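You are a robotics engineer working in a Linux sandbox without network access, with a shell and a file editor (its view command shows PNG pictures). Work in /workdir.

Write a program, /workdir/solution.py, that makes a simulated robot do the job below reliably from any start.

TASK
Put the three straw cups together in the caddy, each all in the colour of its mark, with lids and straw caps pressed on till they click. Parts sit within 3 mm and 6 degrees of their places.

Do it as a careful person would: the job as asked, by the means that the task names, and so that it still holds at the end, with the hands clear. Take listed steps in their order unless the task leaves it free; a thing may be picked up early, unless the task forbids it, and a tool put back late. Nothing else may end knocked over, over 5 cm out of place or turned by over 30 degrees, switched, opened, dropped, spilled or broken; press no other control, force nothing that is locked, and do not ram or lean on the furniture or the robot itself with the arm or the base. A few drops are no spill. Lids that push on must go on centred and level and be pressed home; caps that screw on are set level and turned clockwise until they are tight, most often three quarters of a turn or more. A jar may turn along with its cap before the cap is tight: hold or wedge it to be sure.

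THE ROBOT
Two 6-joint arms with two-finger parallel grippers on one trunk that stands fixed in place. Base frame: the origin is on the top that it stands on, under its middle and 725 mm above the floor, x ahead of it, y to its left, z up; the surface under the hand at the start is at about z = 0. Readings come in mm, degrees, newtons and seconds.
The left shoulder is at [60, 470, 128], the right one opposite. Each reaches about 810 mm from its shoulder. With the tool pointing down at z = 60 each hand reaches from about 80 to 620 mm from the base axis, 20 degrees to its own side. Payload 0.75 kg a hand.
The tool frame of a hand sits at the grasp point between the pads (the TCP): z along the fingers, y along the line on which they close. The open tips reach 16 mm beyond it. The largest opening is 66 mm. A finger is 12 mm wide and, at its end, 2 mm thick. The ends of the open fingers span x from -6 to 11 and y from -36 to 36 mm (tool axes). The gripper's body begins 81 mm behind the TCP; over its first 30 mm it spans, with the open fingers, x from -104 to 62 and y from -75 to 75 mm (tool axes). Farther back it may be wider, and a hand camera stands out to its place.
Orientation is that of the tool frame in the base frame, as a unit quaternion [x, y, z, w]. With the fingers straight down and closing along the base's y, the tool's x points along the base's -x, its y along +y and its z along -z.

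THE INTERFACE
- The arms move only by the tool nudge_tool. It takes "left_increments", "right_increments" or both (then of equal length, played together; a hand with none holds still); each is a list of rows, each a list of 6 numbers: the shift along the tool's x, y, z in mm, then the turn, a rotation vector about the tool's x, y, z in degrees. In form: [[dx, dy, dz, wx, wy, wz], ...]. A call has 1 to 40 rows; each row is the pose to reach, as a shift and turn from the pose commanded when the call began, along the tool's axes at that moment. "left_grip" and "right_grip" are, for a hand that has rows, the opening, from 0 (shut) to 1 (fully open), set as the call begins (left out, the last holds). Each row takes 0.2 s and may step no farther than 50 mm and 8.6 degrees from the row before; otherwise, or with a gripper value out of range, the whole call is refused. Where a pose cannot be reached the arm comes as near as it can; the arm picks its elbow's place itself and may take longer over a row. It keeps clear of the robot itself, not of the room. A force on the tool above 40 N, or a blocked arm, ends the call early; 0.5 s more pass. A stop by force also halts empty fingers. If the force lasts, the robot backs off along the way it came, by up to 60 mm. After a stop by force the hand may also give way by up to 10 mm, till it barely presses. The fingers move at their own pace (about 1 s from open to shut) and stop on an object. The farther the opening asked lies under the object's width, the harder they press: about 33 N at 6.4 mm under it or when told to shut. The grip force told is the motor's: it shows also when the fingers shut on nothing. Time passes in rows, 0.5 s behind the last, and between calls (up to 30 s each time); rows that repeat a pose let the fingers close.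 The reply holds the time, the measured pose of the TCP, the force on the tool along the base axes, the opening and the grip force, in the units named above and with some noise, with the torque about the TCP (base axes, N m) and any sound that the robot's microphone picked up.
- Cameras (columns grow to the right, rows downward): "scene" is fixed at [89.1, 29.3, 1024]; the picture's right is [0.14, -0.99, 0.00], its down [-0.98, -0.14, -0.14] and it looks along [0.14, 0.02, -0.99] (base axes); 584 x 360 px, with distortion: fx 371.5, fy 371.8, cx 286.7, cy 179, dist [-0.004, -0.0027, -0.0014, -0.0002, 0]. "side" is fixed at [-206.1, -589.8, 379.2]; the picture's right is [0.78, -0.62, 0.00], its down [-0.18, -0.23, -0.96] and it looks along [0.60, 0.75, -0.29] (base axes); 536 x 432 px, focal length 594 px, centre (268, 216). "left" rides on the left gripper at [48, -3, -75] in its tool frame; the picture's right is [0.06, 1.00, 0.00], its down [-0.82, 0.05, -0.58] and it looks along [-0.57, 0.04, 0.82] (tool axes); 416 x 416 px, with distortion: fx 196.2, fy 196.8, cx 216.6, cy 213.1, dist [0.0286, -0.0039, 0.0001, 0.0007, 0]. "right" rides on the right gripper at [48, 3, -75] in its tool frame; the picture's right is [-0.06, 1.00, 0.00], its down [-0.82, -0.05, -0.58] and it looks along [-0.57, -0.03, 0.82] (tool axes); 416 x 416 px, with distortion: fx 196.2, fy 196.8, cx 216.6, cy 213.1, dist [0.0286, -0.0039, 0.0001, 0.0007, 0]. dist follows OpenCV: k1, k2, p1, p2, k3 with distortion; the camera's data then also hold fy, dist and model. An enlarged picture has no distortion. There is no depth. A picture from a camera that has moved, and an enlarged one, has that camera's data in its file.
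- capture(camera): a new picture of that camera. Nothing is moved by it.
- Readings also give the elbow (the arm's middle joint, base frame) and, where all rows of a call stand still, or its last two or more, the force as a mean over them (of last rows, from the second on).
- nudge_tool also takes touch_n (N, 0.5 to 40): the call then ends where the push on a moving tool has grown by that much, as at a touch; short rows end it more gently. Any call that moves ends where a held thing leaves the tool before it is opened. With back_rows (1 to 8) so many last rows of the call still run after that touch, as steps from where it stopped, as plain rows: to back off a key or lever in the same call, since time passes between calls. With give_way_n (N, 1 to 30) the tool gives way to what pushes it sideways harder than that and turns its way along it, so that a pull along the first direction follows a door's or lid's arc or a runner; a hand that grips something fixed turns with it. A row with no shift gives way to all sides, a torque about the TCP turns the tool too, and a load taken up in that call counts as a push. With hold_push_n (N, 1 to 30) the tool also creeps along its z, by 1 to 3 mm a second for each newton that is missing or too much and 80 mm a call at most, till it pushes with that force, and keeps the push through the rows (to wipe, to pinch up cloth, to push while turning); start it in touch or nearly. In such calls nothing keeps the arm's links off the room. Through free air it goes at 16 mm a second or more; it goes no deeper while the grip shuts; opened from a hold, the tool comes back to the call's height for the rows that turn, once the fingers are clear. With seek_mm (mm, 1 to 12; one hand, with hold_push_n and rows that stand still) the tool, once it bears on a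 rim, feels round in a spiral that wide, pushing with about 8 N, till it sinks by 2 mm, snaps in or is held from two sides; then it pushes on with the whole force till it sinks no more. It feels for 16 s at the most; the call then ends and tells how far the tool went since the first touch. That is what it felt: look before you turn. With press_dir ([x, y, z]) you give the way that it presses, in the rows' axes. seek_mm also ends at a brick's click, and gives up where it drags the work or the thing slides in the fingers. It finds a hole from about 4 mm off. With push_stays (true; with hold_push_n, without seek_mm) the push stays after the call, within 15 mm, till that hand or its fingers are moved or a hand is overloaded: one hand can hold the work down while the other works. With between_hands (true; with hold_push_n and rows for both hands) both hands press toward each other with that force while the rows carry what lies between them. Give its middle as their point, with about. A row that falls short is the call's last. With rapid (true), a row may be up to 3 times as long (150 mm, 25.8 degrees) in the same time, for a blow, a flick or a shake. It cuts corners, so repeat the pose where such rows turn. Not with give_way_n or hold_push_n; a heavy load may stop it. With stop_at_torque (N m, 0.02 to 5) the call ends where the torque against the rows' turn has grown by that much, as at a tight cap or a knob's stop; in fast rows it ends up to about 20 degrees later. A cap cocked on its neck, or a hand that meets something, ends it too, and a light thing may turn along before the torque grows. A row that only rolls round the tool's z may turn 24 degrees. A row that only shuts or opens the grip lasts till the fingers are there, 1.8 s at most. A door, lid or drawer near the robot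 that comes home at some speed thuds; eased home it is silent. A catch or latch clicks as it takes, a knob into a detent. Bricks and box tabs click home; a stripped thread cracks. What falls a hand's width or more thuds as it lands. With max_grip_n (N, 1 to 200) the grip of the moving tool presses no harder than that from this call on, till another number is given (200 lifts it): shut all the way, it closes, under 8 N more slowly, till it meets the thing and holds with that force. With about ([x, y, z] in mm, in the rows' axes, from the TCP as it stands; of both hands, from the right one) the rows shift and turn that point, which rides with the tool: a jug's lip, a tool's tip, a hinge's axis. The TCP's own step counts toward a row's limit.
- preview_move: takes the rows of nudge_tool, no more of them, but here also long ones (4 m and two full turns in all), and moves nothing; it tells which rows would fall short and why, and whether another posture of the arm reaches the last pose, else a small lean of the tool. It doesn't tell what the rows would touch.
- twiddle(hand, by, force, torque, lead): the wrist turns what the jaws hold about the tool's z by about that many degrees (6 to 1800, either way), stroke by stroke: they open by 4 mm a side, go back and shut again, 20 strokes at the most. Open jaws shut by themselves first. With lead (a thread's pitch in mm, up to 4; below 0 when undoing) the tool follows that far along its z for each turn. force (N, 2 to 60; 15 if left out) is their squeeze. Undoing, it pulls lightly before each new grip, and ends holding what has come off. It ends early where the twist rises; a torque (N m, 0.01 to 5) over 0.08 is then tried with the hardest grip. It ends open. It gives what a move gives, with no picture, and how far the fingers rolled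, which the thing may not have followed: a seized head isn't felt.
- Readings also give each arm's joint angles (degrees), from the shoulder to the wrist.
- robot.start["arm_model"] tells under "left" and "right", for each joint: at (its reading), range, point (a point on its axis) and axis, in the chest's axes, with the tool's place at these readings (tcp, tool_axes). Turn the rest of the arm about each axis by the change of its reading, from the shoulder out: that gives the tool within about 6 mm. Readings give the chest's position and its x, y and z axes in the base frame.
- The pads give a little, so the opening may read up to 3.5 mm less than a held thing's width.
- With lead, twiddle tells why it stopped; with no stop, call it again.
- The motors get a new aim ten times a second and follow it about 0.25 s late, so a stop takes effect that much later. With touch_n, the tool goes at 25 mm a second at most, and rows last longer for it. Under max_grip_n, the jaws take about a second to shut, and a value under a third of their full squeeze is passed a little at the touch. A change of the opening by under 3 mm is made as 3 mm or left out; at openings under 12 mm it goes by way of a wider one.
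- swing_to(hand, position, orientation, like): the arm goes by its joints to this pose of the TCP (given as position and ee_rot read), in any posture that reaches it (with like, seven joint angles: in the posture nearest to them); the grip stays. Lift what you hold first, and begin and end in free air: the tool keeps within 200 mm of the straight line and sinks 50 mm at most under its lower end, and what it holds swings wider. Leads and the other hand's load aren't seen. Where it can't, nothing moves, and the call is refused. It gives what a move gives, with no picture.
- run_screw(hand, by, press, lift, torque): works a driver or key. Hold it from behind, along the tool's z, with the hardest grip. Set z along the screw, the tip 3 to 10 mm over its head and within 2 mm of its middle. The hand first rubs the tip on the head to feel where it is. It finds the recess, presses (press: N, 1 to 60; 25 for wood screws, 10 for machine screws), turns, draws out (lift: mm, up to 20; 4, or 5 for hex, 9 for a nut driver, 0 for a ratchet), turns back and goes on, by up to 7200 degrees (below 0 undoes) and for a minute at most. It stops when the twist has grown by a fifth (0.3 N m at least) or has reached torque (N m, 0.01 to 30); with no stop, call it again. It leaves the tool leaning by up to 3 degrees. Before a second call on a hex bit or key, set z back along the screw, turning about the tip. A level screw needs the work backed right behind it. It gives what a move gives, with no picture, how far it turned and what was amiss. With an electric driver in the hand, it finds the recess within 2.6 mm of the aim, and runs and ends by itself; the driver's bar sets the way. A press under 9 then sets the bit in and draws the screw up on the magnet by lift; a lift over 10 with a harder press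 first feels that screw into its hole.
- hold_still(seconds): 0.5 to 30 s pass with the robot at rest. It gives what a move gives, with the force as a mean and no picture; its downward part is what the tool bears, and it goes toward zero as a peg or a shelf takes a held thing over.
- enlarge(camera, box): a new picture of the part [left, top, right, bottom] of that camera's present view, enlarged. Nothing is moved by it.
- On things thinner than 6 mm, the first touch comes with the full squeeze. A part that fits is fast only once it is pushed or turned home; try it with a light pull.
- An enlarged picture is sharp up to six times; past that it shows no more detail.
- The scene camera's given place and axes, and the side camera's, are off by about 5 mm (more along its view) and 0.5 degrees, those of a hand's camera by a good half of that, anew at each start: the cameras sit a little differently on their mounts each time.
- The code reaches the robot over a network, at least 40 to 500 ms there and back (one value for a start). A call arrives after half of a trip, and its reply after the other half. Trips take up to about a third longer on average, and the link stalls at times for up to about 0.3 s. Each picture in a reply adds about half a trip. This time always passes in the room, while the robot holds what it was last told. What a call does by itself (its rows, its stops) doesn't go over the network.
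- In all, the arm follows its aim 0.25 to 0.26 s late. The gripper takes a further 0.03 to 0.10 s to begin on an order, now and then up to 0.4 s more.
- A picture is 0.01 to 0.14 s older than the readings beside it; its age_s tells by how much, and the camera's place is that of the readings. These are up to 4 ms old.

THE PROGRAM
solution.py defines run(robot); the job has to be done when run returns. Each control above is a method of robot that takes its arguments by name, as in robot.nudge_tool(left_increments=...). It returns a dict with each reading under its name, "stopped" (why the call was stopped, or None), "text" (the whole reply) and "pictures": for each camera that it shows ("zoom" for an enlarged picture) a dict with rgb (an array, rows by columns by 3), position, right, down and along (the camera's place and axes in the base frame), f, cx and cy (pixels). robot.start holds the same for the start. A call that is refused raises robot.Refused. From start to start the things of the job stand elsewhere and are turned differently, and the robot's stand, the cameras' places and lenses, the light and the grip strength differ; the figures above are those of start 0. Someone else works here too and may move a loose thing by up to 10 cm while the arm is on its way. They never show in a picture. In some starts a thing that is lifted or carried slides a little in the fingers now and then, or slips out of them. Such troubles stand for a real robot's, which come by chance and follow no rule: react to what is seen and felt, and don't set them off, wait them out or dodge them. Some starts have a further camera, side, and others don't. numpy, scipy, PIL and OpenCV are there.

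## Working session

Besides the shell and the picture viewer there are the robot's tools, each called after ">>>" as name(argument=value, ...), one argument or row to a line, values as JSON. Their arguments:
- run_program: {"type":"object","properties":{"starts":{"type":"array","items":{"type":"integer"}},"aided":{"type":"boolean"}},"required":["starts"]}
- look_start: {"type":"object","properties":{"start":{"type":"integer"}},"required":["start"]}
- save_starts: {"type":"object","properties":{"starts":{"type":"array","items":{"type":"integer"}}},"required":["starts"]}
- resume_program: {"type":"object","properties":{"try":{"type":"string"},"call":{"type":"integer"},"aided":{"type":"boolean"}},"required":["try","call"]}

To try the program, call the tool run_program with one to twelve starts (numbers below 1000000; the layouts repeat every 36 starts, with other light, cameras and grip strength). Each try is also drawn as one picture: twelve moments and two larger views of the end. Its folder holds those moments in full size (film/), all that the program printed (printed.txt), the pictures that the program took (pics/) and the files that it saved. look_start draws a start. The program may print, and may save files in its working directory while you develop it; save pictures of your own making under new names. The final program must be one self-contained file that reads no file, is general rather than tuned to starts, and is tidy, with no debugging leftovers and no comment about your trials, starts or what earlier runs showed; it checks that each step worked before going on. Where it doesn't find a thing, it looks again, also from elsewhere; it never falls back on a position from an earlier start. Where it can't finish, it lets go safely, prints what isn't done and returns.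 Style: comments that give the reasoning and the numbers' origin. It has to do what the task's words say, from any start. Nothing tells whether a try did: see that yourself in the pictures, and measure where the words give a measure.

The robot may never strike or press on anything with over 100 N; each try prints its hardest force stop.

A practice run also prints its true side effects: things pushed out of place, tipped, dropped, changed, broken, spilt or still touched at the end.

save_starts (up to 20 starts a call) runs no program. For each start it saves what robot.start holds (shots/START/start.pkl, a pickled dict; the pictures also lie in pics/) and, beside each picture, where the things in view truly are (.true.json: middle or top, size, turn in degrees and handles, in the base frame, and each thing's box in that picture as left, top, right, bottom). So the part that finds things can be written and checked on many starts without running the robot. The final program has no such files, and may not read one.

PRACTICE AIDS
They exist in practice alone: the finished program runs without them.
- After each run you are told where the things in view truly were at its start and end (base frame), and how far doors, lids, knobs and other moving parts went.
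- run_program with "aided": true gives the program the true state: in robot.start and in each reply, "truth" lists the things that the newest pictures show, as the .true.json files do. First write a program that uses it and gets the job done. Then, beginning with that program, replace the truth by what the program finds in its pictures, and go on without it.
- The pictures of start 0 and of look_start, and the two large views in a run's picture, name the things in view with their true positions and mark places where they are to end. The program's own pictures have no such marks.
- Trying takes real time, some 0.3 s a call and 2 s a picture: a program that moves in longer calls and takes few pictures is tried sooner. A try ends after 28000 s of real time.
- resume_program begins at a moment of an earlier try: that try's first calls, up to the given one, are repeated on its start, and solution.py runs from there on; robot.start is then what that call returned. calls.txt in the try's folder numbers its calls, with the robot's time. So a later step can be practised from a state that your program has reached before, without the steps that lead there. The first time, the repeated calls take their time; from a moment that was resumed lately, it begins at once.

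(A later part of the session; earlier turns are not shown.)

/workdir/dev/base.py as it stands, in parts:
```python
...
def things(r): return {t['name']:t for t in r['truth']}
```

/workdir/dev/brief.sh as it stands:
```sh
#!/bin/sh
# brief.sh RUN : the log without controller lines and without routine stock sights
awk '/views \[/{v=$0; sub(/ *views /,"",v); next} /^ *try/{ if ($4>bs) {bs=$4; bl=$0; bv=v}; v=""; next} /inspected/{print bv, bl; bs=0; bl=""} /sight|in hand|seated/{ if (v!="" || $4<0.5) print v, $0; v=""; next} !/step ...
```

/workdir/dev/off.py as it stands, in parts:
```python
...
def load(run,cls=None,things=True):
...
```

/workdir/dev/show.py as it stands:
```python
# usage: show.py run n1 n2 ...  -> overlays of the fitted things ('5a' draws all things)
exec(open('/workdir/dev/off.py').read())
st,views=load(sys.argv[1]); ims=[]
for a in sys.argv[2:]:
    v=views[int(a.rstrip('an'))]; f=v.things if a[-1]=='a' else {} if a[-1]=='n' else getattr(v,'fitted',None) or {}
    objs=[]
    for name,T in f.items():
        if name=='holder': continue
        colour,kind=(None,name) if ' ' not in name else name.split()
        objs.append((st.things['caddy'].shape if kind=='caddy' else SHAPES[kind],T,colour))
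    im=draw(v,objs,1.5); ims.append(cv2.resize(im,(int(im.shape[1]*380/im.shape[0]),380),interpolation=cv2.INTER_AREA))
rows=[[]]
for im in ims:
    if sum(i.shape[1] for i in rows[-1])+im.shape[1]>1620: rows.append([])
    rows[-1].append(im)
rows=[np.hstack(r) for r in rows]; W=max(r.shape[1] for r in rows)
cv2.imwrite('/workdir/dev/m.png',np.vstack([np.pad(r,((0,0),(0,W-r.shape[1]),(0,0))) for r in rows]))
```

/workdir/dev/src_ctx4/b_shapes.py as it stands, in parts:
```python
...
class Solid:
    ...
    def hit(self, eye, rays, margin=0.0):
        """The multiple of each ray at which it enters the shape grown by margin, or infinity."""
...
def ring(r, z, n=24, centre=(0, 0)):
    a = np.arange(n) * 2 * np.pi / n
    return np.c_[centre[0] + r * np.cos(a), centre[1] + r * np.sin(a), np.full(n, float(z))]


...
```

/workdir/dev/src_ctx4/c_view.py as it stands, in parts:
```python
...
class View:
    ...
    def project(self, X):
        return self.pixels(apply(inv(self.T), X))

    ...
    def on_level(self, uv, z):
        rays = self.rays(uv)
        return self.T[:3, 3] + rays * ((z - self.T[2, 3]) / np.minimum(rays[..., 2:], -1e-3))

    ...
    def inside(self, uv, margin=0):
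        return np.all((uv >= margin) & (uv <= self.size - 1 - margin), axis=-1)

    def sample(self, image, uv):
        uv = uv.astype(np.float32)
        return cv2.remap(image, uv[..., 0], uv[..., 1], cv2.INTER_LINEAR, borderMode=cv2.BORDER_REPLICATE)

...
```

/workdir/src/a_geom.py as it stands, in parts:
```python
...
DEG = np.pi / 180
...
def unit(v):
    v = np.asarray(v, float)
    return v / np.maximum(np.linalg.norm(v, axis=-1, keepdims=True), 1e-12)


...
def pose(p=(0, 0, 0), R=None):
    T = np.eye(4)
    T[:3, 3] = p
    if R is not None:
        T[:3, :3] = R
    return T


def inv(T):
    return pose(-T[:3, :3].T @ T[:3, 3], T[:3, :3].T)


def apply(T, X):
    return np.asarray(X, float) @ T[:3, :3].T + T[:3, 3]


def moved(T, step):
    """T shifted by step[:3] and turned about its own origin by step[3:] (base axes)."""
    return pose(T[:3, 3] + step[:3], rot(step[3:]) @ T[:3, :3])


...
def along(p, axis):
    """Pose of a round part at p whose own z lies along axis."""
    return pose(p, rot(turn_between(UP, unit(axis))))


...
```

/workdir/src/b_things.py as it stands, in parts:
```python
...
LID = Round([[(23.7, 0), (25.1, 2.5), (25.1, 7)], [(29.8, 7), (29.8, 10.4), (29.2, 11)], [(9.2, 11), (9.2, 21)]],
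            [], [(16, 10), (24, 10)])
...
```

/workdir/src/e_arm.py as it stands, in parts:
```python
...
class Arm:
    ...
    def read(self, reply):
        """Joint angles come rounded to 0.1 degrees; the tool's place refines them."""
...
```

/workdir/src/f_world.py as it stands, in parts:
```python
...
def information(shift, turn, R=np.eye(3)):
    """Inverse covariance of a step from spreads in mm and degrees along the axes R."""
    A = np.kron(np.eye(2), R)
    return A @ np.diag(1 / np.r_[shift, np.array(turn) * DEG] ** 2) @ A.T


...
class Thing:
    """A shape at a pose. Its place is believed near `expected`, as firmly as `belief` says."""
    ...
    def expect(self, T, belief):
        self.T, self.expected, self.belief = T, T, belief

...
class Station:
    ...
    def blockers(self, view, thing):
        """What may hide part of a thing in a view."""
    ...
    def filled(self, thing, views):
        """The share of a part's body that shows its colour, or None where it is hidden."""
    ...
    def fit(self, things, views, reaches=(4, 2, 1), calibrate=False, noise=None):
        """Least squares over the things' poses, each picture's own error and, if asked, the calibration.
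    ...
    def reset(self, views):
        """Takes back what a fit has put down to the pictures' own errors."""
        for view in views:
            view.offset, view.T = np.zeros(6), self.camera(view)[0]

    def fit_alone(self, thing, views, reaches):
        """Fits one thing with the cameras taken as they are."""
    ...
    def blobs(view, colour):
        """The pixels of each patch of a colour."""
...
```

View /workdir/dev/m.png

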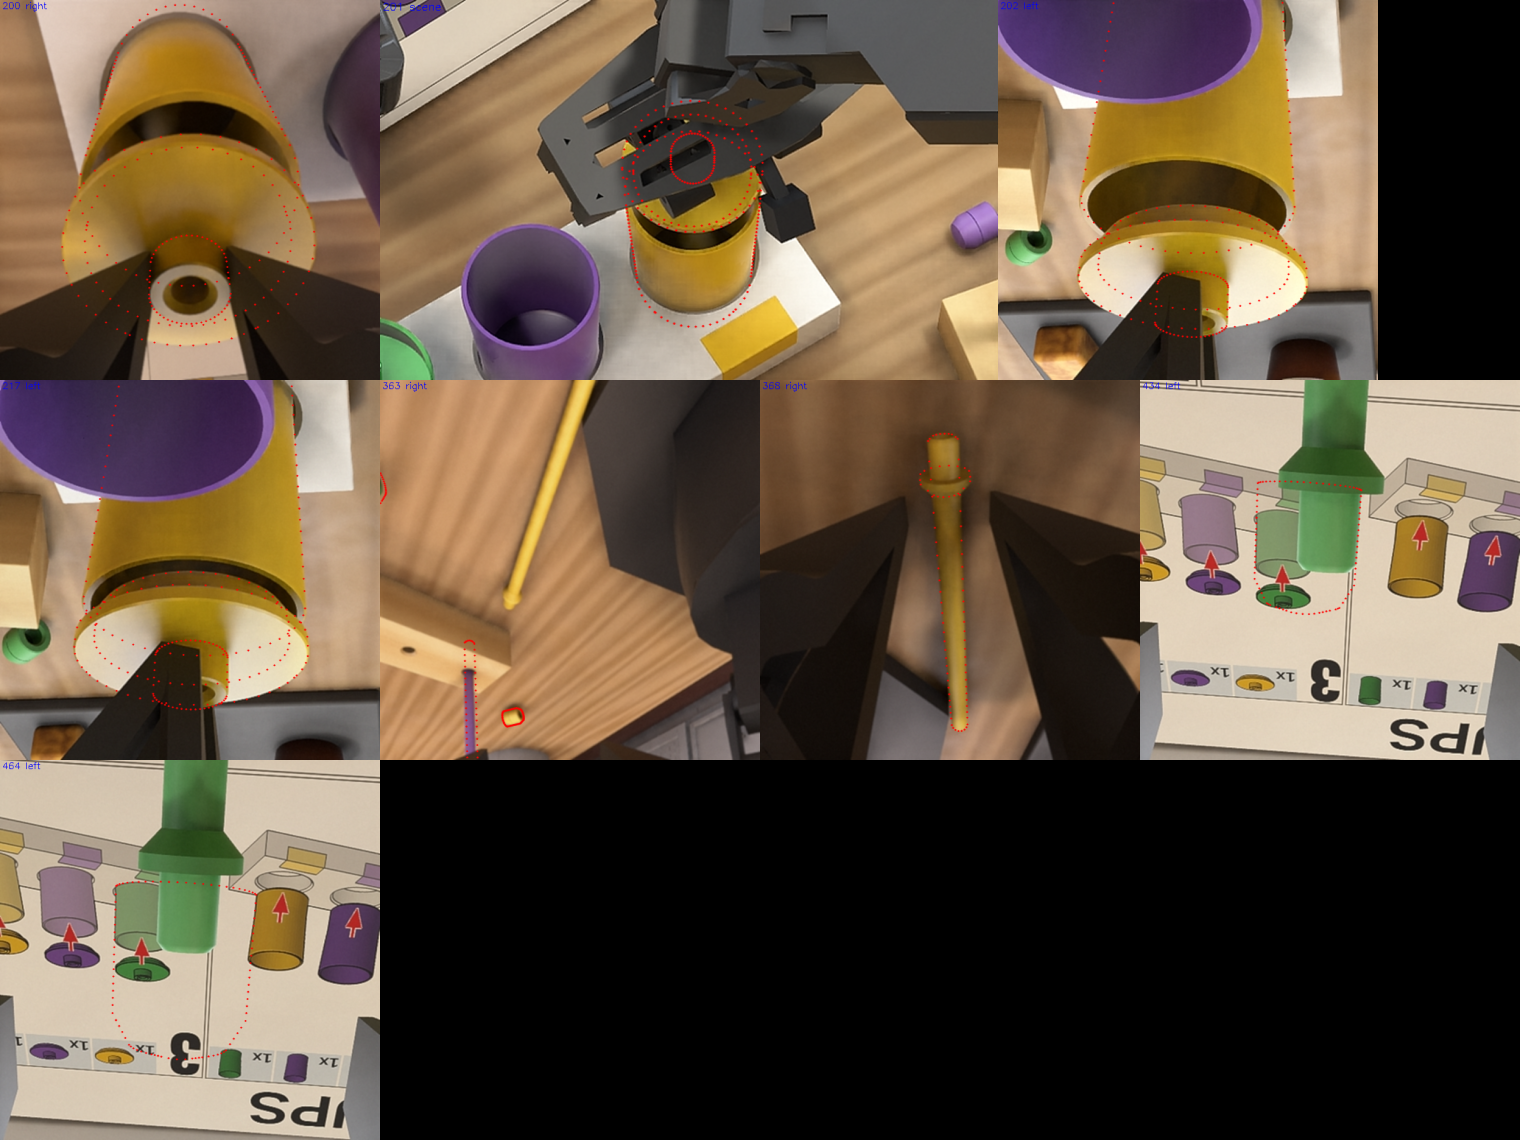

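```bash
cd /workdir && sh dev/brief.sh 016_start7 | awk '/INJECT/{f=1} f' | head -14; grep -m3 glance runs/016_start7/dbg.txt | tail -1;  sh dev/brief.sh 016_start13 | awk '/INJECT [a-z]* straw/{f=1} f' | grep -vE "^==" | grep -E "straw|TROUBLE" | head -24; sh dev/brief.sh 016_start4 | grep -E "inspected|INJ|try|bring .*lid"; sh dev/brief.sh 016_start11 | grep -E "inspected|INJ|try"
```

```text
!! INJECT yellow cap [307.97 -15.69 128.12]
!! TROUBLE the right arm was stopped: dropped for practice
[43, 44, 45] try 39 0.49 67.87 23.27 [-0.09 1. 0.03] [ 243.28 -414.79 32.07]
 inspected yellow cap [ 250.53 -417.54 15. ] ([ 243.77 -415.93 31.61] [-0.08 1. 0.02])
 bring green beaker left 1.00 15 False
!! TROUBLE not where it was: yellow cap
 bring purple beaker left 1.00 15 False
!! TROUBLE not where it was: yellow cap
 bring yellow beaker left 1.30 30 False
!! TROUBLE not where it was: yellow cap
 bring green beaker left 1.00 15 False
!! TROUBLE not where it was: yellow cap
 bring purple beaker left 1.00 15 False
!! TROUBLE not where it was: yellow cap
  glance (yellow cap False 0.25 43 0.64) (yellow cap False 0.00 47 0.65)
!! INJECT purple straw [ 294.07 -117.95 129.41]
!! TROUBLE the right arm was stopped: dropped for practice
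 sight purple straw 0.00 0.75 [0. 0. 0.]
 found purple straw 0.50 [ 395.02 -128.11 74.8 ] [0.01 0.07 1. ]
 bring yellow straw right 1.00 65 False
[142] sight yellow straw 0.88 0.92 [-0.57 3.36 -0.2 ]
[143] sight yellow straw 0.90 1.00 [-0.31 0. 0.35]
[144] in hand yellow straw True 0.89 36 1.00 [-0.21 0.58 0.04 0.56 0.4 -0.04] None
!! INJECT yellow straw [ 297.76 -227.49 135.21]
!! TROUBLE the right arm was stopped: dropped for practice
 sight yellow straw 0.00 0.75 [0. 0. 0.]
 inspected yellow straw [ 367.23 -208.86 15. ] ([ 427.86 -189.98 6.97] [-0.94 -0.34 0. ])
 bring green straw right 1.05 65 False
[161] sight green straw 0.92 1.00 [ 0.52 3.65 -0.25]
[162] sight green straw 0.94 1.00 [-0.26 -0.88 0.42]
[163] in hand green straw True 0.90 35 0.91 [ 0.48 1.58 1.22 1.14 -0.45 -0.07] None
[164, 165, 166] in hand green straw True 0.89 113 1.00 [-2.49 0.07 0.01 0.16 0.98 -0.03] (0.86 42 [ 1.31 -0.23 0.29])
[167, 168, 169] in hand green straw True 0.92 110 1.00 [-0.45 -0.13 0.01 -0.03 0.13 0. ] (0.81 35 [-0.09 0.9 -0.25])
[170, 171, 172] in hand green straw True 0.96 110 1.00 [ 0.07 0.04 0.11 0.08 -0.1 0.02] (0.79 32 [ 0.07 0.11 -0.03])
 bring purple straw right 1.00 65 False
[177] sight purple straw 0.01 0.08 [-0.3 -0.09 0.03]
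!! TROUBLE the purple straw is not where it was
 sight yellow straw 0.29 0.50 [-0.84 2.28 -0.02]
 sight yellow straw 0.00 0.75 [0. 0. 0.]
[33, 34, 35] try 3474 0.82 120.00 -3.64 [-0.02 0. -1. ] [ 179.22 -144.14 7. ]
 inspected yellow lid [ 176.98 -143.63 15. ] ([ 179.22 -144.14 10.5 ] [ 0. 0. -1.])
!! INJECT green beaker [413.96 159.08 173.4 ]
[59, 60, 61] try 10445 0.83 238.38 0.02 [0.84 0.54 0.03] [460.23 2.26 27.63]
 inspected green beaker [459.48 -0.64 15. ] ([460.23 2.26 27.67] [0.84 0.54 0.03])
!! INJECT yellow beaker [157.04 195.68 86.95]
[75, 76, 77] try 11290 0.97 274.88 3.23 [ 0.34 -0.94 0.03] [182.94 122.84 31.03]
 inspected yellow beaker [187.31 123.98 15. ] ([182.94 122.84 27.79] [ 0.34 -0.94 0.03])
 bring purple lid left 1.00 15 False
 bring yellow lid right 1.98 138 [160.23 -90. 27.46]
[181, 182, 183] try 3523 0.81 107.28 0.54 [-0. 0.01 -1. ] [194.31 -85.1 11.15]
 inspected yellow lid [191.52 -84.85 15. ] ([194.31 -85.1 10.5 ] [ 0. 0. -1.])
 bring yellow lid right 1.97 138 [160.23 -90. 27.46]
[198, 199, 200] try 2971 0.81 108.11 1.08 [0. 0. 1.] [171.3 -91.18 11.65]
 inspected yellow lid [167.44 -91.26 15. ] ([171.3 -91.18 10.5 ] [0. 0. 1.])
 bring yellow lid left 1.00 15 False
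!! INJECT purple straw [369.97 107.11 220.3 ]
[230, 231, 232] try 440 0.85 133.00 2.13 [0.11 0.99 0.02] [151.93 606.47 8.02]
 inspected purple straw [142.69 544.54 15. ] ([151.93 606.47 6.96] [0.11 0.99 0. ])
!! INJECT purple cap [267.78 -27.59 175.44]
[291, 292, 293] try 302 0.97 169.66 0.15 [ 0.61 0.79 -0. ] [263.8 -24.25 8.66]
 inspected purple cap [260.26 -24.53 15. ] ([263.8 -24.25 8.43] [0.61 0.79 0. ])
!! INJECT green lid [294.49 225.21 159.1 ]
[69, 70, 71] try 2911 0.75 144.53 -0.69 [-0.8 0.2 0.57] [292.94 211.55 25.85]
 inspected green lid [296.26 215.28 15. ] ([292.94 211.55 26.55] [-0.8 0.2 0.57])
!! INJECT purple lid [277.33 11. 134.83]
[82, 83, 84] try 2206 0.82 157.75 -0.25 [ 0. -0. 1.] [219.4 6.8 10.31]
 inspected purple lid [216.94 5.8 15. ] ([219.4 6.8 10.5] [0. 0. 1.])
!! INJECT purple straw [358.55 -59.07 150.97]
[144, 145, 146] try 749 0.87 174.85 2.06 [ 0.96 -0.26 0.03] [430.47 -66.3 7.77]
 inspected purple straw [427.79 -67.18 15. ] ([430.47 -66.3 7. ] [ 0.97 -0.26 0. ])
!! INJECT yellow straw [387.92 -39.54 162.36]
[157, 158, 159] try 1079 0.90 220.68 1.67 [0.97 0.24 0.1 ] [437.96 -93.79 12.34]
 inspected yellow straw [435.11 -95.11 15. ] ([437.96 -93.79 10.69] [0.97 0.24 0.1 ])
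!! INJECT green straw [431.02 -98.48 112.74]
[170, 171, 172] try 843 0.90 198.00 1.00 [ 0.67 0.74 -0.07] [446.97 -42.97 12.05]
 inspected green straw [448.56 -40.28 15. ] ([446.97 -42.97 11.07] [ 0.67 0.74 -0.07])
[205, 206, 207] try 854 0.92 210.00 2.41 [0.49 0.87 0.02] [474.85 -44.63 8.27]
 inspected green straw [467.28 -51.39 15. ] ([474.85 -44.63 7. ] [0.49 0.87 0. ])
```

```bash
cd /workdir && grep -E "found|yellow lid  " runs/016_start4/dbg.txt | head -14 | tr -s ' ' | cut -c1-90; grep -B24 -m1 "inspected yellow lid" runs/016_start4/dbg.txt | grep try | tr -s ' '; grep -B20 -m1 "inspected yellow straw" runs/016_start13/dbg.txt | grep -E "try|views" | tr -s ' '; python3 dev/show.py 016_start4 33n 34n 35n; cp dev/m.png dev/m2.png; python3 dev/show.py 016_start13 157n 158n 159n;  python3 -c "
import cv2,numpy as np
a,b=cv2.imread('dev/m2.png'),cv2.imread('dev/m.png'); w=max(a.shape[1],b.shape[1])
cv2.imwrite('dev/m.png',np.vstack([np.pad(i,((0,0),(0,w-i.shape[1]),(0,0))) for i in (a,b)]))"
```

```text
 found purple beaker 0.66 [359.54 296.71 43.88] [-0. 0. 1.]
 found yellow beaker 0.86 [104.47 328.74 43.9 ] [-0. 0. 1.]
 found green lid 0.97 [253.62 296.31 10.47] [0. 0. 1.]
 found purple lid 0.96 [155.67 213.76 10.47] [0. 0. 1.]
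 found green straw 0.87 [ 369.94 -194.56 74.96] [-0.03 0.02 1. ]
 found purple straw 0.91 [ 272.4 -192.92 74.76] [-0.07 0.04 1. ]
 found yellow straw 0.90 [ 321.82 -194.02 74.85] [-0.05 0.03 1. ]
 found green cap 0.84 [111.48 116.93 8.5 ] [ 0.96 -0.29 0. ]
 found purple cap 0.84 [ 426.32 -213.54 8.5 ] [-0.21 0.98 0. ]
 found yellow cap 0.86 [121.89 25.24 8.49] [ 1. -0.07 0. ]
 found green beaker 0.63 [229.49 85.47 43.56] [-0. 0. 1.]
!! TROUBLE the yellow lid was tipped over and has to be found again
!! TROUBLE the yellow lid was tipped over and has to be found again
 try 3474 0.83 119.83 -3.22 [-0.02 0. -1. ] [ 179.25 -144.16 7.43]
 try 3474 0.88 116.13 0.36 [ 0.01 -0. 1. ] [ 179.5 -144.13 11.2 ]
 try 3474 0.88 117.52 0.50 [ 0.01 -0. 1. ] [ 179.48 -144.15 11.29]
 try 3474 0.82 120.00 -3.64 [-0.02 0. -1. ] [ 179.22 -144.14 7. ]
 try 26 0.09 6.23 19.91 [ 0.44 -0.58 0.68] [ 198.67 -119.77 44.29]
 try 26 0.07 4.56 28.70 [-0.34 0.23 -0.91] [ 198.31 -120.55 42.03]
 try 26 0.10 8.45 13.51 [ 0.95 -0.09 -0.31] [ 194.27 -127.9 41.71]
 try 26 0.17 16.69 17.08 [-0.59 0.12 0.79] [ 190.95 -120.04 39.8 ]
 try 26 0.07 4.63 9.96 [0.56 0.82 0.11] [ 206.81 -116.96 39.92]
 try 26 0.10 8.43 16.75 [-0.12 -0.83 -0.54] [ 204.32 -120.09 41.72]
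 try 26 0.12 7.34 25.24 [ 0.21 -0.13 0.97] [ 204.78 -122.49 41.33]
 try 26 0.15 10.02 26.54 [ 0.09 0.11 -0.99] [ 199.18 -121.66 38.26]
 views [157, 158, 159]
 try 949 0.31 29.44 60.28 [0.84 0.41 0.35] [ 343.45 -194.62 88.33]
 views [157, 158, 159]
 try 949 0.29 25.00 37.14 [0.83 0.41 0.39] [ 288.41 -219.51 67.49]
 views [157, 158, 159]
 try 949 0.31 28.00 45.06 [-0.86 -0.4 -0.32] [ 285.81 -219.74 70.95]
 views [157, 158, 159]
 try 949 0.37 48.94 67.63 [-0.87 -0.4 -0.3 ] [ 343.09 -193.58 92.46]
 views [157, 158, 159]
 try 482 0.43 48.65 2.33 [0.94 0.34 0.03] [ 430.23 -188.48 8.15]
 views [157, 158, 159]
 try 482 0.91 99.81 0.46 [0.94 0.34 0.02] [ 364.68 -212.09 6.24]
 views [157, 158, 159]
 try 482 0.84 87.25 -2.45 [-0.94 -0.34 -0.02] [ 364.83 -212.46 5.87]
 views [157, 158, 159]
 try 482 0.49 51.00 -0.98 [-0.94 -0.34 -0.02] [ 427.86 -189.98 7.35]
```

View /workdir/dev/m.png

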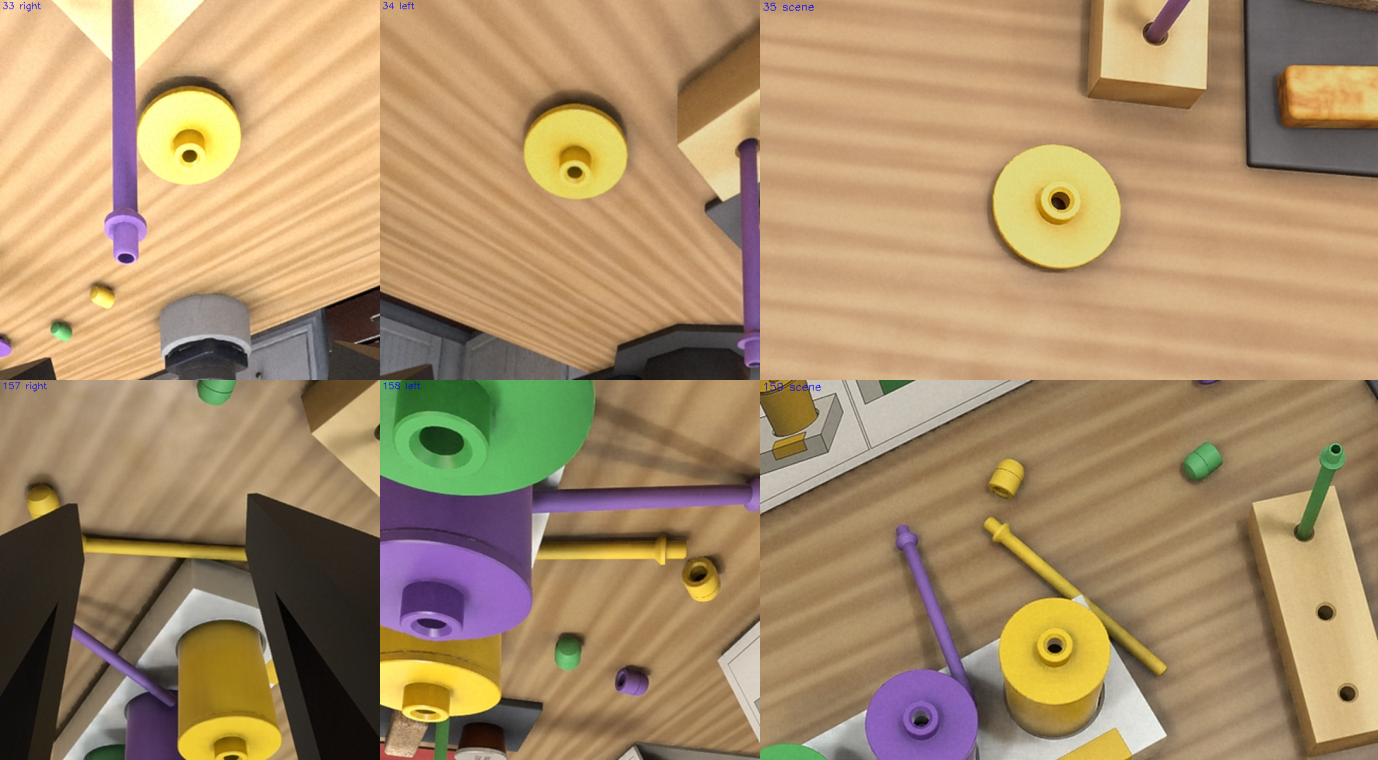

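```bash
cd /workdir && cat > dev/t30.py <<'EOF'
exec(open('/workdir/dev/off.py').read())
def DBG(*a): pass
def mouth_dark(part,views):
    out=[]
    for view in views:
        up=apply(inv(part.T),view.T[:3,3])[2]>9
        z=19 if up else 8
        X=apply(part.T,np.vstack([ring(0,z,1),ring(1.5,z,6)])); Y=apply(part.T,ring(16,11 if up else 7,12))
        v=view.sample(view.hsv[...,2],view.project(np.vstack([X,Y]))[None])[0]
        out.append(1-v[:7].mean()/np.median(v[7:]))
    return np.array(out)
for run,col,k,mid,ax,truth in [('016_start1','yellow',109,[260.3,-154.7,9.8],[0,0,1],'inv'),('016_start1','yellow',193,[203.5,33.2,11.6],[0,0,1],'up'),('016_start1','green',253,[210.5,31,9],[0,0,1],'inv'),('016_start1','green',282,[190.5,18.5,11],[0,0,1],'up'),
   ('016_start4','yellow',33,[179.3,-144,10],[0,0,1],'up'),('016_start4','yellow',181,[194.3,-85,11],[0,0,1],'inv'),('016_start4','yellow',198,[171.3,-91,11],[0,0,1],'up'),('016_start11','green',69,[293,211.5,26],[-.8,.2,.57],'up'),('016_start11','purple',82,[219.4,6.8,10.3],[0,0,1],'up'),('016_start1','green',140,[358.2,1.7,101.7],[.27,-.28,.92],'inv')]:
    st,views=load(run); vs=views[k:k+3]
    st.things={n:t for n,t in st.things.items() if n in vs[0].things}
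    for n,t in st.things.items(): t.T=vs[0].things[n]
    s=f'{run} {col} {truth} elev {[round(np.degrees(np.arcsin(unit(v.T[:3,3]-mid)[2]))) for v in vs]}'
    for sg in (1,-1):
        a=sg*unit(ax); p=Thing('lid',col,LID,along(mid-a*9,a)); p.expect(p.T,information([10]*3,[20]*3)); st.reset(vs); st.fit([p],vs,(10,6,3,1.5,1))
        s+=f' | {p.match:.2f} {p.seen:.0f} {mouth_dark(p,vs)}'
    print(s)
st,views=load('016_start4'); st.things={'caddy':st.things['caddy']}; st.scene_error*=0
for k in range(1,10):
    v=views[k]; 
    if v.camera!='scene': break
    v.T=moved(v.given,st.d['scene']); P=np.array([181,-143,10.])
    if v.inside(v.project(P)):
        p=Thing('lid','yellow',LID,pose(P*[1,1,0])); st.fit_alone(p,[v],(6,3,1.5)); uv=v.project(P+[18,0,0]).astype(int)
        print(k,v.wood,v.hsv[uv[1],uv[0]],p.match,st.filled(p,[v]),[(len(b),v.on_level(b.mean(0),10)[:2]) for b in st.blobs(v,'yellow') if len(b)>300])
EOF
python3 dev/t30.py
```

```text
016_start1 yellow inv elev [46, 30, 70] | 0.71 114 [-0.04  0.09  0.32] | 0.89 148 [0.67 0.63 0.64]
016_start1 yellow up elev [30, 31, 75] | 0.85 149 [0.54 0.61 0.79] | 0.64 105 [0.32 0.36 0.78]
016_start1 green inv elev [46, 45, 75] | 0.85 150 [-0.11 -0.1   0.63] | 0.88 159 [0.69 0.69 0.6 ]
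016_start1 green up elev [45, 30, 76] | 0.86 154 [0.71 0.63 0.83] | 0.70 126 [0.29 0.44 0.83]
016_start4 yellow up elev [46, 45, 72] | 0.85 114 [0.61 0.63 0.72] | 0.85 124 [0.08 0.16 0.69]
016_start4 yellow inv elev [46, 30, 72] | 0.64 86 [-0.    0.04  0.24] | 0.79 106 [0.61 0.57 0.58]
016_start4 yellow up elev [46, 30, 73] | 0.80 107 [0.66 0.55 0.6 ] | 0.58 77 [0.13 0.3  0.77]
016_start11 green up elev [43, 29, 68] | 0.76 145 [0.35 0.95 0.51] | 0.60 105 [0.15 0.95 0.08]
016_start11 purple up elev [31, 30, 78] | 0.83 159 [0.72 0.71 0.59] | 0.63 111 [0.55 0.59 0.59]
016_start1 green inv elev [27, 52, 68] | 0.40 19 [ 0.01  0.69 -0.5 ] | 0.72 36 [-0.13  0.29 -0.5 ]
5 (np.float32(30.4014), np.float32(0.41828832)) [50.37  0.56  0.88] 0.0 None [(694, array([ 350.7 , -209.43])), (948, array([323.4,  37.8])), (3177, array([ 178.29, -143.78]))]
6 (np.float32(30.4014), np.float32(0.41828832)) [53.73  0.45  0.88] 0.0 None [(578, array([ 344.83, -206.59])), (962, array([323.29,  37.68])), (3141, array([ 178.05, -143.67])), (415, array([113.82,  31.09]))]
8 (np.float32(30.4014), np.float32(0.41828832)) [53.97  0.47  0.88] 0.0 None [(719, array([ 350.56, -209.25])), (963, array([323.37,  37.6 ])), (1632, array([ 248.1 , -304.41])), (3143, array([ 178.25, -143.74]))]
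9 (np.float32(30.4014), np.float32(0.41828832)) [53.57  0.45  0.88] 0.0 None [(583, array([ 344.98, -206.63])), (958, array([323.36,  37.77])), (1862, array([ 247.62, -303.71])), (3132, array([ 178.07, -143.66])), (412, array([114.  ,  31.16]))]
```

```bash
cd /workdir && cat > dev/t31.py <<'EOF'
exec(open('/workdir/dev/off.py').read())
st,views=load('016_start4'); st.things={'caddy':st.things['caddy']}
v=views[6]; P=np.array([179,-143,10.])
p=Thing('lid','yellow',LID,pose(P*[1,1,0]))
for sh,T,c in st.blockers(v,p):
    eye=apply(inv(T),v.T[:3,3]); print([n for n in ('LEAFLET','MAST','PLINTH','LINK','PALM') if globals()[n] is sh],T[:3,3],T[:3,2],sh.hit(eye,apply(inv(T),P[None])-eye))
print({h:a.shoulder for h,a in st.arms.items()}, {h:q[0]/DEG for h,q in v.arms.items()})
print([T[:2,3] for s,T in st.fixtures])
EOF
python3 dev/t31.py; python3 dev/show.py 016_start4 0n 6n
```

```text
['MAST'] [0. 0. 0.] [0. 0. 1.] [0.3]
{'left': array([ 60., 470., 128.]), 'right': array([  60., -470.,  128.])} {'left': array([-12.31, -20.52,  93.48,   0.19, 107.61, -24.1 ]), 'right': array([-12.1 , -20.74,  93.73,  -0.18, 107.25, -24.22])}
[array([0., 0.]), array([ 60., 470.]), array([  60., -470.]), array([513., 130.]), array([ 507., -514.])]
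```

View /workdir/dev/m.png

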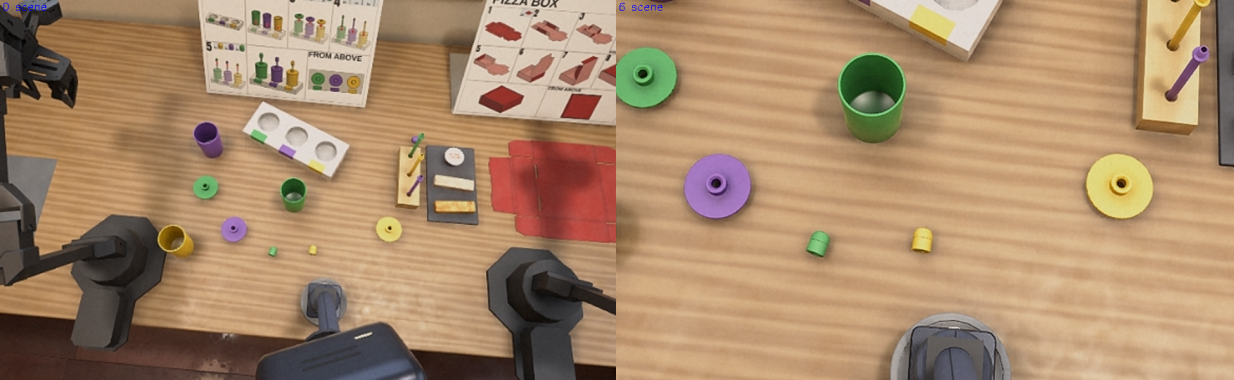

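```bash
cd /workdir && cat build.sh && wc -l src/*.py && cat src/a_geom.py src/b_shapes.py src/b_things.py
```

```text
#!/bin/sh
cd /workdir; cat src/*.py "$@" > solution.py; python3 -m py_compile solution.py
    82 src/a_geom.py
    96 src/b_shapes.py
    50 src/b_things.py
   202 src/c_view.py
    68 src/d_chain.py
   214 src/e_arm.py
   442 src/f_world.py
   174 src/g_plan.py
   197 src/h_survey.py
   134 src/h_trace.py
   148 src/i_planner.py
   380 src/j_hands.py
   227 src/k_job.py
  2414 total
import collections
import contextlib
import itertools

import cv2
import numpy as np
from scipy import ndimage
from scipy.spatial import ConvexHull, cKDTree
from scipy.spatial.transform import Rotation

COLOURS = ("green", "purple", "yellow")
SIDES = ("left", "right")
UP = np.array([0.0, 0.0, 1.0])
DEG = np.pi / 180


# ---------------------------------------------------------------- poses
# A pose is a 4 x 4 matrix in the base frame; lengths are mm, angles radians.

def unit(v):
    v = np.asarray(v, float)
    return v / np.maximum(np.linalg.norm(v, axis=-1, keepdims=True), 1e-12)


def rot(vector):
    return cv2.Rodrigues(np.array(vector, float))[0]


def rotvec(R):
    return Rotation.from_matrix(R).as_rotvec()


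def pose(p=(0, 0, 0), R=None):
    T = np.eye(4)
    T[:3, 3] = p
    if R is not None:
        T[:3, :3] = R
    return T


def inv(T):
    return pose(-T[:3, :3].T @ T[:3, 3], T[:3, :3].T)


def apply(T, X):
    return np.asarray(X, float) @ T[:3, :3].T + T[:3, 3]


def moved(T, step):
    """T shifted by step[:3] and turned about its own origin by step[3:] (base axes)."""
    return pose(T[:3, 3] + step[:3], rot(step[3:]) @ T[:3, :3])


def shifted(T, by):
    return pose(T[:3, 3] + by, T[:3, :3])


def gap(T, goal):
    """The step that moves T to goal."""
    return np.r_[goal[:3, 3] - T[:3, 3], rotvec(goal[:3, :3] @ T[:3, :3].T)]


def turn_between(a, b):
    """The least rotation (as a vector) that lays direction a on direction b."""
    c = np.cross(a, b)
    if np.linalg.norm(c) < 1e-9 and np.dot(a, b) < 0:
        return np.pi * unit(np.cross(a, [0.36, 0.48, 0.8]))
    return unit(c) * np.arctan2(np.linalg.norm(c), np.dot(a, b))


def along(p, axis):
    """Pose of a round part at p whose own z lies along axis."""
    return pose(p, rot(turn_between(UP, unit(axis))))


def heading(angle):
    return np.array([np.cos(angle), np.sin(angle), 0.0])


def tool_axes(yaw, pitch=0.0, lean=0.0):
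    """Fingers down with the camera looking toward yaw; pitch raises them that way, lean to the side."""
    return rot(UP * yaw) @ np.diag([-1.0, 1.0, -1.0]) @ rot([0, -pitch, 0]) @ rot([lean, 0, 0])


# ---------------------------------------------------------------- shapes

class Solid:
    """A union of convex pieces, for lines of sight and clearances."""

    def __init__(self, clouds):
        self.clouds = [np.asarray(c, float) for c in clouds]
        self.planes = [np.unique(ConvexHull(c).equations.round(5), axis=0) for c in self.clouds]
        self.corners = np.vstack(self.clouds)
        self.middle = (self.corners.min(0) + self.corners.max(0)) / 2
        self.radius = np.linalg.norm(self.corners - self.middle, axis=1).max()

    def distance(self, X):
        """Distance of points from the surface, below 0 inside (a lower bound beside corners)."""
        return np.min([(X @ p[:, :3].T + p[:, 3]).max(-1) for p in self.planes], axis=0)

    def hit(self, eye, rays, margin=0.0):
        """The multiple of each ray at which it enters the shape grown by margin, or infinity."""
        first = np.full(len(rays), np.inf)
        near = np.linalg.norm(np.cross(unit(rays), self.middle - eye), axis=1) < self.radius + 2 * margin
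        for p in self.planes if near.any() else ():
            slope = rays[near] @ p[:, :3].T
            t = -(p[:, :3] @ eye + p[:, 3] - margin) / np.where(np.abs(slope) < 1e-9, 1e-9, slope)
            enter = np.where(slope <= -1e-9, t, 0).max(1)
            leave = np.where(slope > -1e-9, t, np.inf).min(1)
            first[near] = np.where(enter < leave, np.minimum(first[near], enter), first[near])
        return first


def ring(r, z, n=24, centre=(0, 0)):
    a = np.arange(n) * 2 * np.pi / n
    return np.c_[centre[0] + r * np.cos(a), centre[1] + r * np.sin(a), np.full(n, float(z))]


def box(xs, ys, zs):
    return np.array(list(itertools.product(xs, ys, zs)), float)


def line(a, b, outward, n):
    """Edge samples from a to b: points, their direction and a direction that leads outward."""
    a, b = np.array(a, float), np.array(b, float)
    X = a + (np.arange(n)[:, None] + 1.0) / (n + 1) * (b - a)
    return X, np.tile(unit(b - a), (n, 1)), np.tile(np.array(outward, float), (n, 1))


def circle(r, z, n, centre=(0, 0)):
    out = ring(1, 0, n)
    return ring(r, z, n, centre), np.cross(UP, out), out


def joined(samples):
    return tuple(np.vstack(part) for part in zip(*samples))


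def rectangle(xs, ys, z, spacing):
    nx, ny = (int(abs(v[1] - v[0]) / spacing) for v in (xs, ys))
    return joined([line((xs[0], y, z), (xs[1], y, z), (0, s, 0), nx) for y, s in zip(ys, (-1, 1))]
                  + [line((x, ys[0], z), (x, ys[1], z), (s, 0, 0), ny) for x, s in zip(xs, (-1, 1))])


class Round(Solid):
    """A turned part, from convex profiles of (radius, height); bores are (radius, height, facing)."""

    def __init__(self, profiles, bores, core):
        super().__init__([np.vstack([ring(r, z) for r, z in p]) for p in profiles])
        self.profiles, self.bores = profiles, bores
        self.core = np.vstack([ring(r, z, 6 if r else 1) for r, z in core])      # points well inside the outline
        self.length = max(z for p in profiles for _, z in p)

    def edges(self, eye, colour):
        """The outline as seen from eye (in the part's axes), and the dark mouth of a bore."""
        samples, out = [], ring(1, 0, 48)
        reach, bearing = np.hypot(eye[0], eye[1]) + 1e-9, np.arctan2(eye[1], eye[0])
        for profile in self.profiles:
            faces = [(np.tile(-UP, (48, 1)), np.full(48, eye[2] < profile[0][1]))]
            for (r0, z0), (r1, z1) in zip(profile, profile[1:]):
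                slope = (r1 - r0) / (z1 - z0)
                limit = (r0 + slope * (eye[2] - z0)) / reach
                faces.append((unit(out - slope * UP), out @ eye > limit * reach))
                if abs(limit) < 1:
                    for a in (bearing + np.arccos(limit), bearing - np.arccos(limit)):
                        h = heading(a)
                        n = int(np.clip(np.hypot(z1 - z0, r1 - r0) / self.radius * 14, 1, 26))
                        samples.append(line(h * r0 + UP * z0, h * r1 + UP * z1, h - slope * UP, n))
            faces.append((np.tile(UP, (48, 1)), np.full(48, eye[2] > profile[-1][1])))
            for (r, z), (n0, seen0), (n1, seen1) in zip(profile, faces, faces[1:]):
                keep = (seen0 != seen1) & (np.arange(48) % (1 if r > 0.25 * self.radius else 3) == 0)
                X, tangent, _ = circle(r, z, 48)
                samples.append((X[keep], tangent[keep], (n0 + n1)[keep]))
        found = [(colour, True, joined(samples))]
        for r, z, facing in self.bores:
            if facing * (eye[2] - z) > 0.9 * reach:      # else the chamfer hides it
                found.append(("dark", False, circle(r, z, 20)))
        return found


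# Sizes of the parts, measured in enlarged pictures. A round part's z leads from its foot to its top.
BEAKER = Round([[(25.5, 0), (26.1, 2), (29.25, 87.8)]], [], [(20, 30), (22, 55), (24, 80)])
LID = Round([[(23.7, 0), (25.1, 2.5), (25.1, 7)], [(29.8, 7), (29.8, 10.4), (29.2, 11)], [(9.2, 11), (9.2, 21)]],
            [], [(16, 10), (24, 10)])
STRAW = Round([[(3, 0), (4, 1), (4, 139), (3, 140)], [(4.1, 125), (7, 128), (7, 130)]], [],
              [(0, z) for z in range(8, 130, 10)])
CAP = Round([[(8.5, 0), (8.5, 15.2), (6.4, 19), (2.8, 20.2)]], [(4.3, 1.6, -1)], [(4, 8), (4, 14)])
SHAPES = {"beaker": BEAKER, "lid": LID, "straw": STRAW, "cap": CAP}
HOLDER = Solid([box((-75, 75), (-25, 25), (0, 32))])
STRAW_IN_HOLDER, HOLDER_PITCH = 5.0, 50.0       # height of a straw's foot, distance between the holes
BEAKER_FLOOR, BORE = 4.0, 15.0                  # heights of the inner floor, and of the middle of a lid's bore
WELL_PITCH, WELL_Y, WELL_FLOOR, CADDY_TOP, MARK_Y = 82.0, 6.0, 10.0, 32.0, -39.7
LYING = {"beaker": 87.9 * DEG, "straw": 88.7 * DEG, "cap": 90 * DEG}    # the axis of a part on its side, from upright


class Caddy(Solid):
    """The white block: three wells along its x, each with a coloured mark at the -y edge."""

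    def __init__(self, marks):
        super().__init__([box((-125, 125), (-49, 49), (0, CADDY_TOP))])
        self.marks = marks
        self.patches = {colour: Solid([box((x - 20, x + 20), (-49, -30), (CADDY_TOP - 12, CADDY_TOP))])
                        for x, colour in zip((-WELL_PITCH, 0, WELL_PITCH), marks)}

    def edges(self, eye, colour):
        X, tangent, outward = rectangle((-125.2, 125.2), (-49.2, 49.2), CADDY_TOP, 6)
        plain = (X[:, 1] > -49) | (np.abs((X[:, 0] + WELL_PITCH / 2) % WELL_PITCH - WELL_PITCH / 2) > 23)
        found = [("white", False, (X[plain], tangent[plain], outward[plain]))]
        for x, mark in zip((-WELL_PITCH, 0, WELL_PITCH), self.marks):
            X, tangent, outward = rectangle((x - 19.9, x + 19.9), (-49, -30.4), CADDY_TOP, 4)
            inner = X[:, 1] > -48
            found.append((mark, False, (X[inner], tangent[inner], outward[inner])))
            found.append(("grey", False, circle(27.3, CADDY_TOP - 2, 30, (x, WELL_Y))))
        return found


# The leaflets are A3 sheets that lean back on a prop; the origin is the middle of the front foot.
LEAFLET = Solid([np.vstack([box((0, 193), (-210, 210), (0,)), box((134,), (-210, 210), (265,))])])
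CLUTTER = 38.0      # height of the food on a slate
MAST = Solid([np.vstack([ring(50, 0), ring(50, 50), ring(35, 100)]), np.vstack([ring(28, 100), ring(28, 700)])])
PLINTH = Solid([np.vstack([ring(110, 0), ring(110, 20), ring(70, 80), ring(55, 160)])])

# The hand in tool axes, from the given spans and from pictures of it. A finger's y starts at its pad.
FINGERS = {s: Solid([np.vstack([box((-6.5, 6.5), (0, 2.5 * s), (16,)), box((-25, 34), (0, 31 * s), (-40, -55)),
                                box((-20, 20), (0, 31 * s), (-78,))])]) for s in (1, -1)}
PALM = Solid([box((-27, 27), (-76, 76), (-108, -75)), box((27, 63), (-12, 12), (-95, -64)),
              box((-32, 32), (-32, 32), (-228, -108)), box((-114, -32), (-26, 26), (-150, -97))])
LINK = Solid([np.vstack([ring(45, -20, 8), ring(45, 300, 8)])])
```

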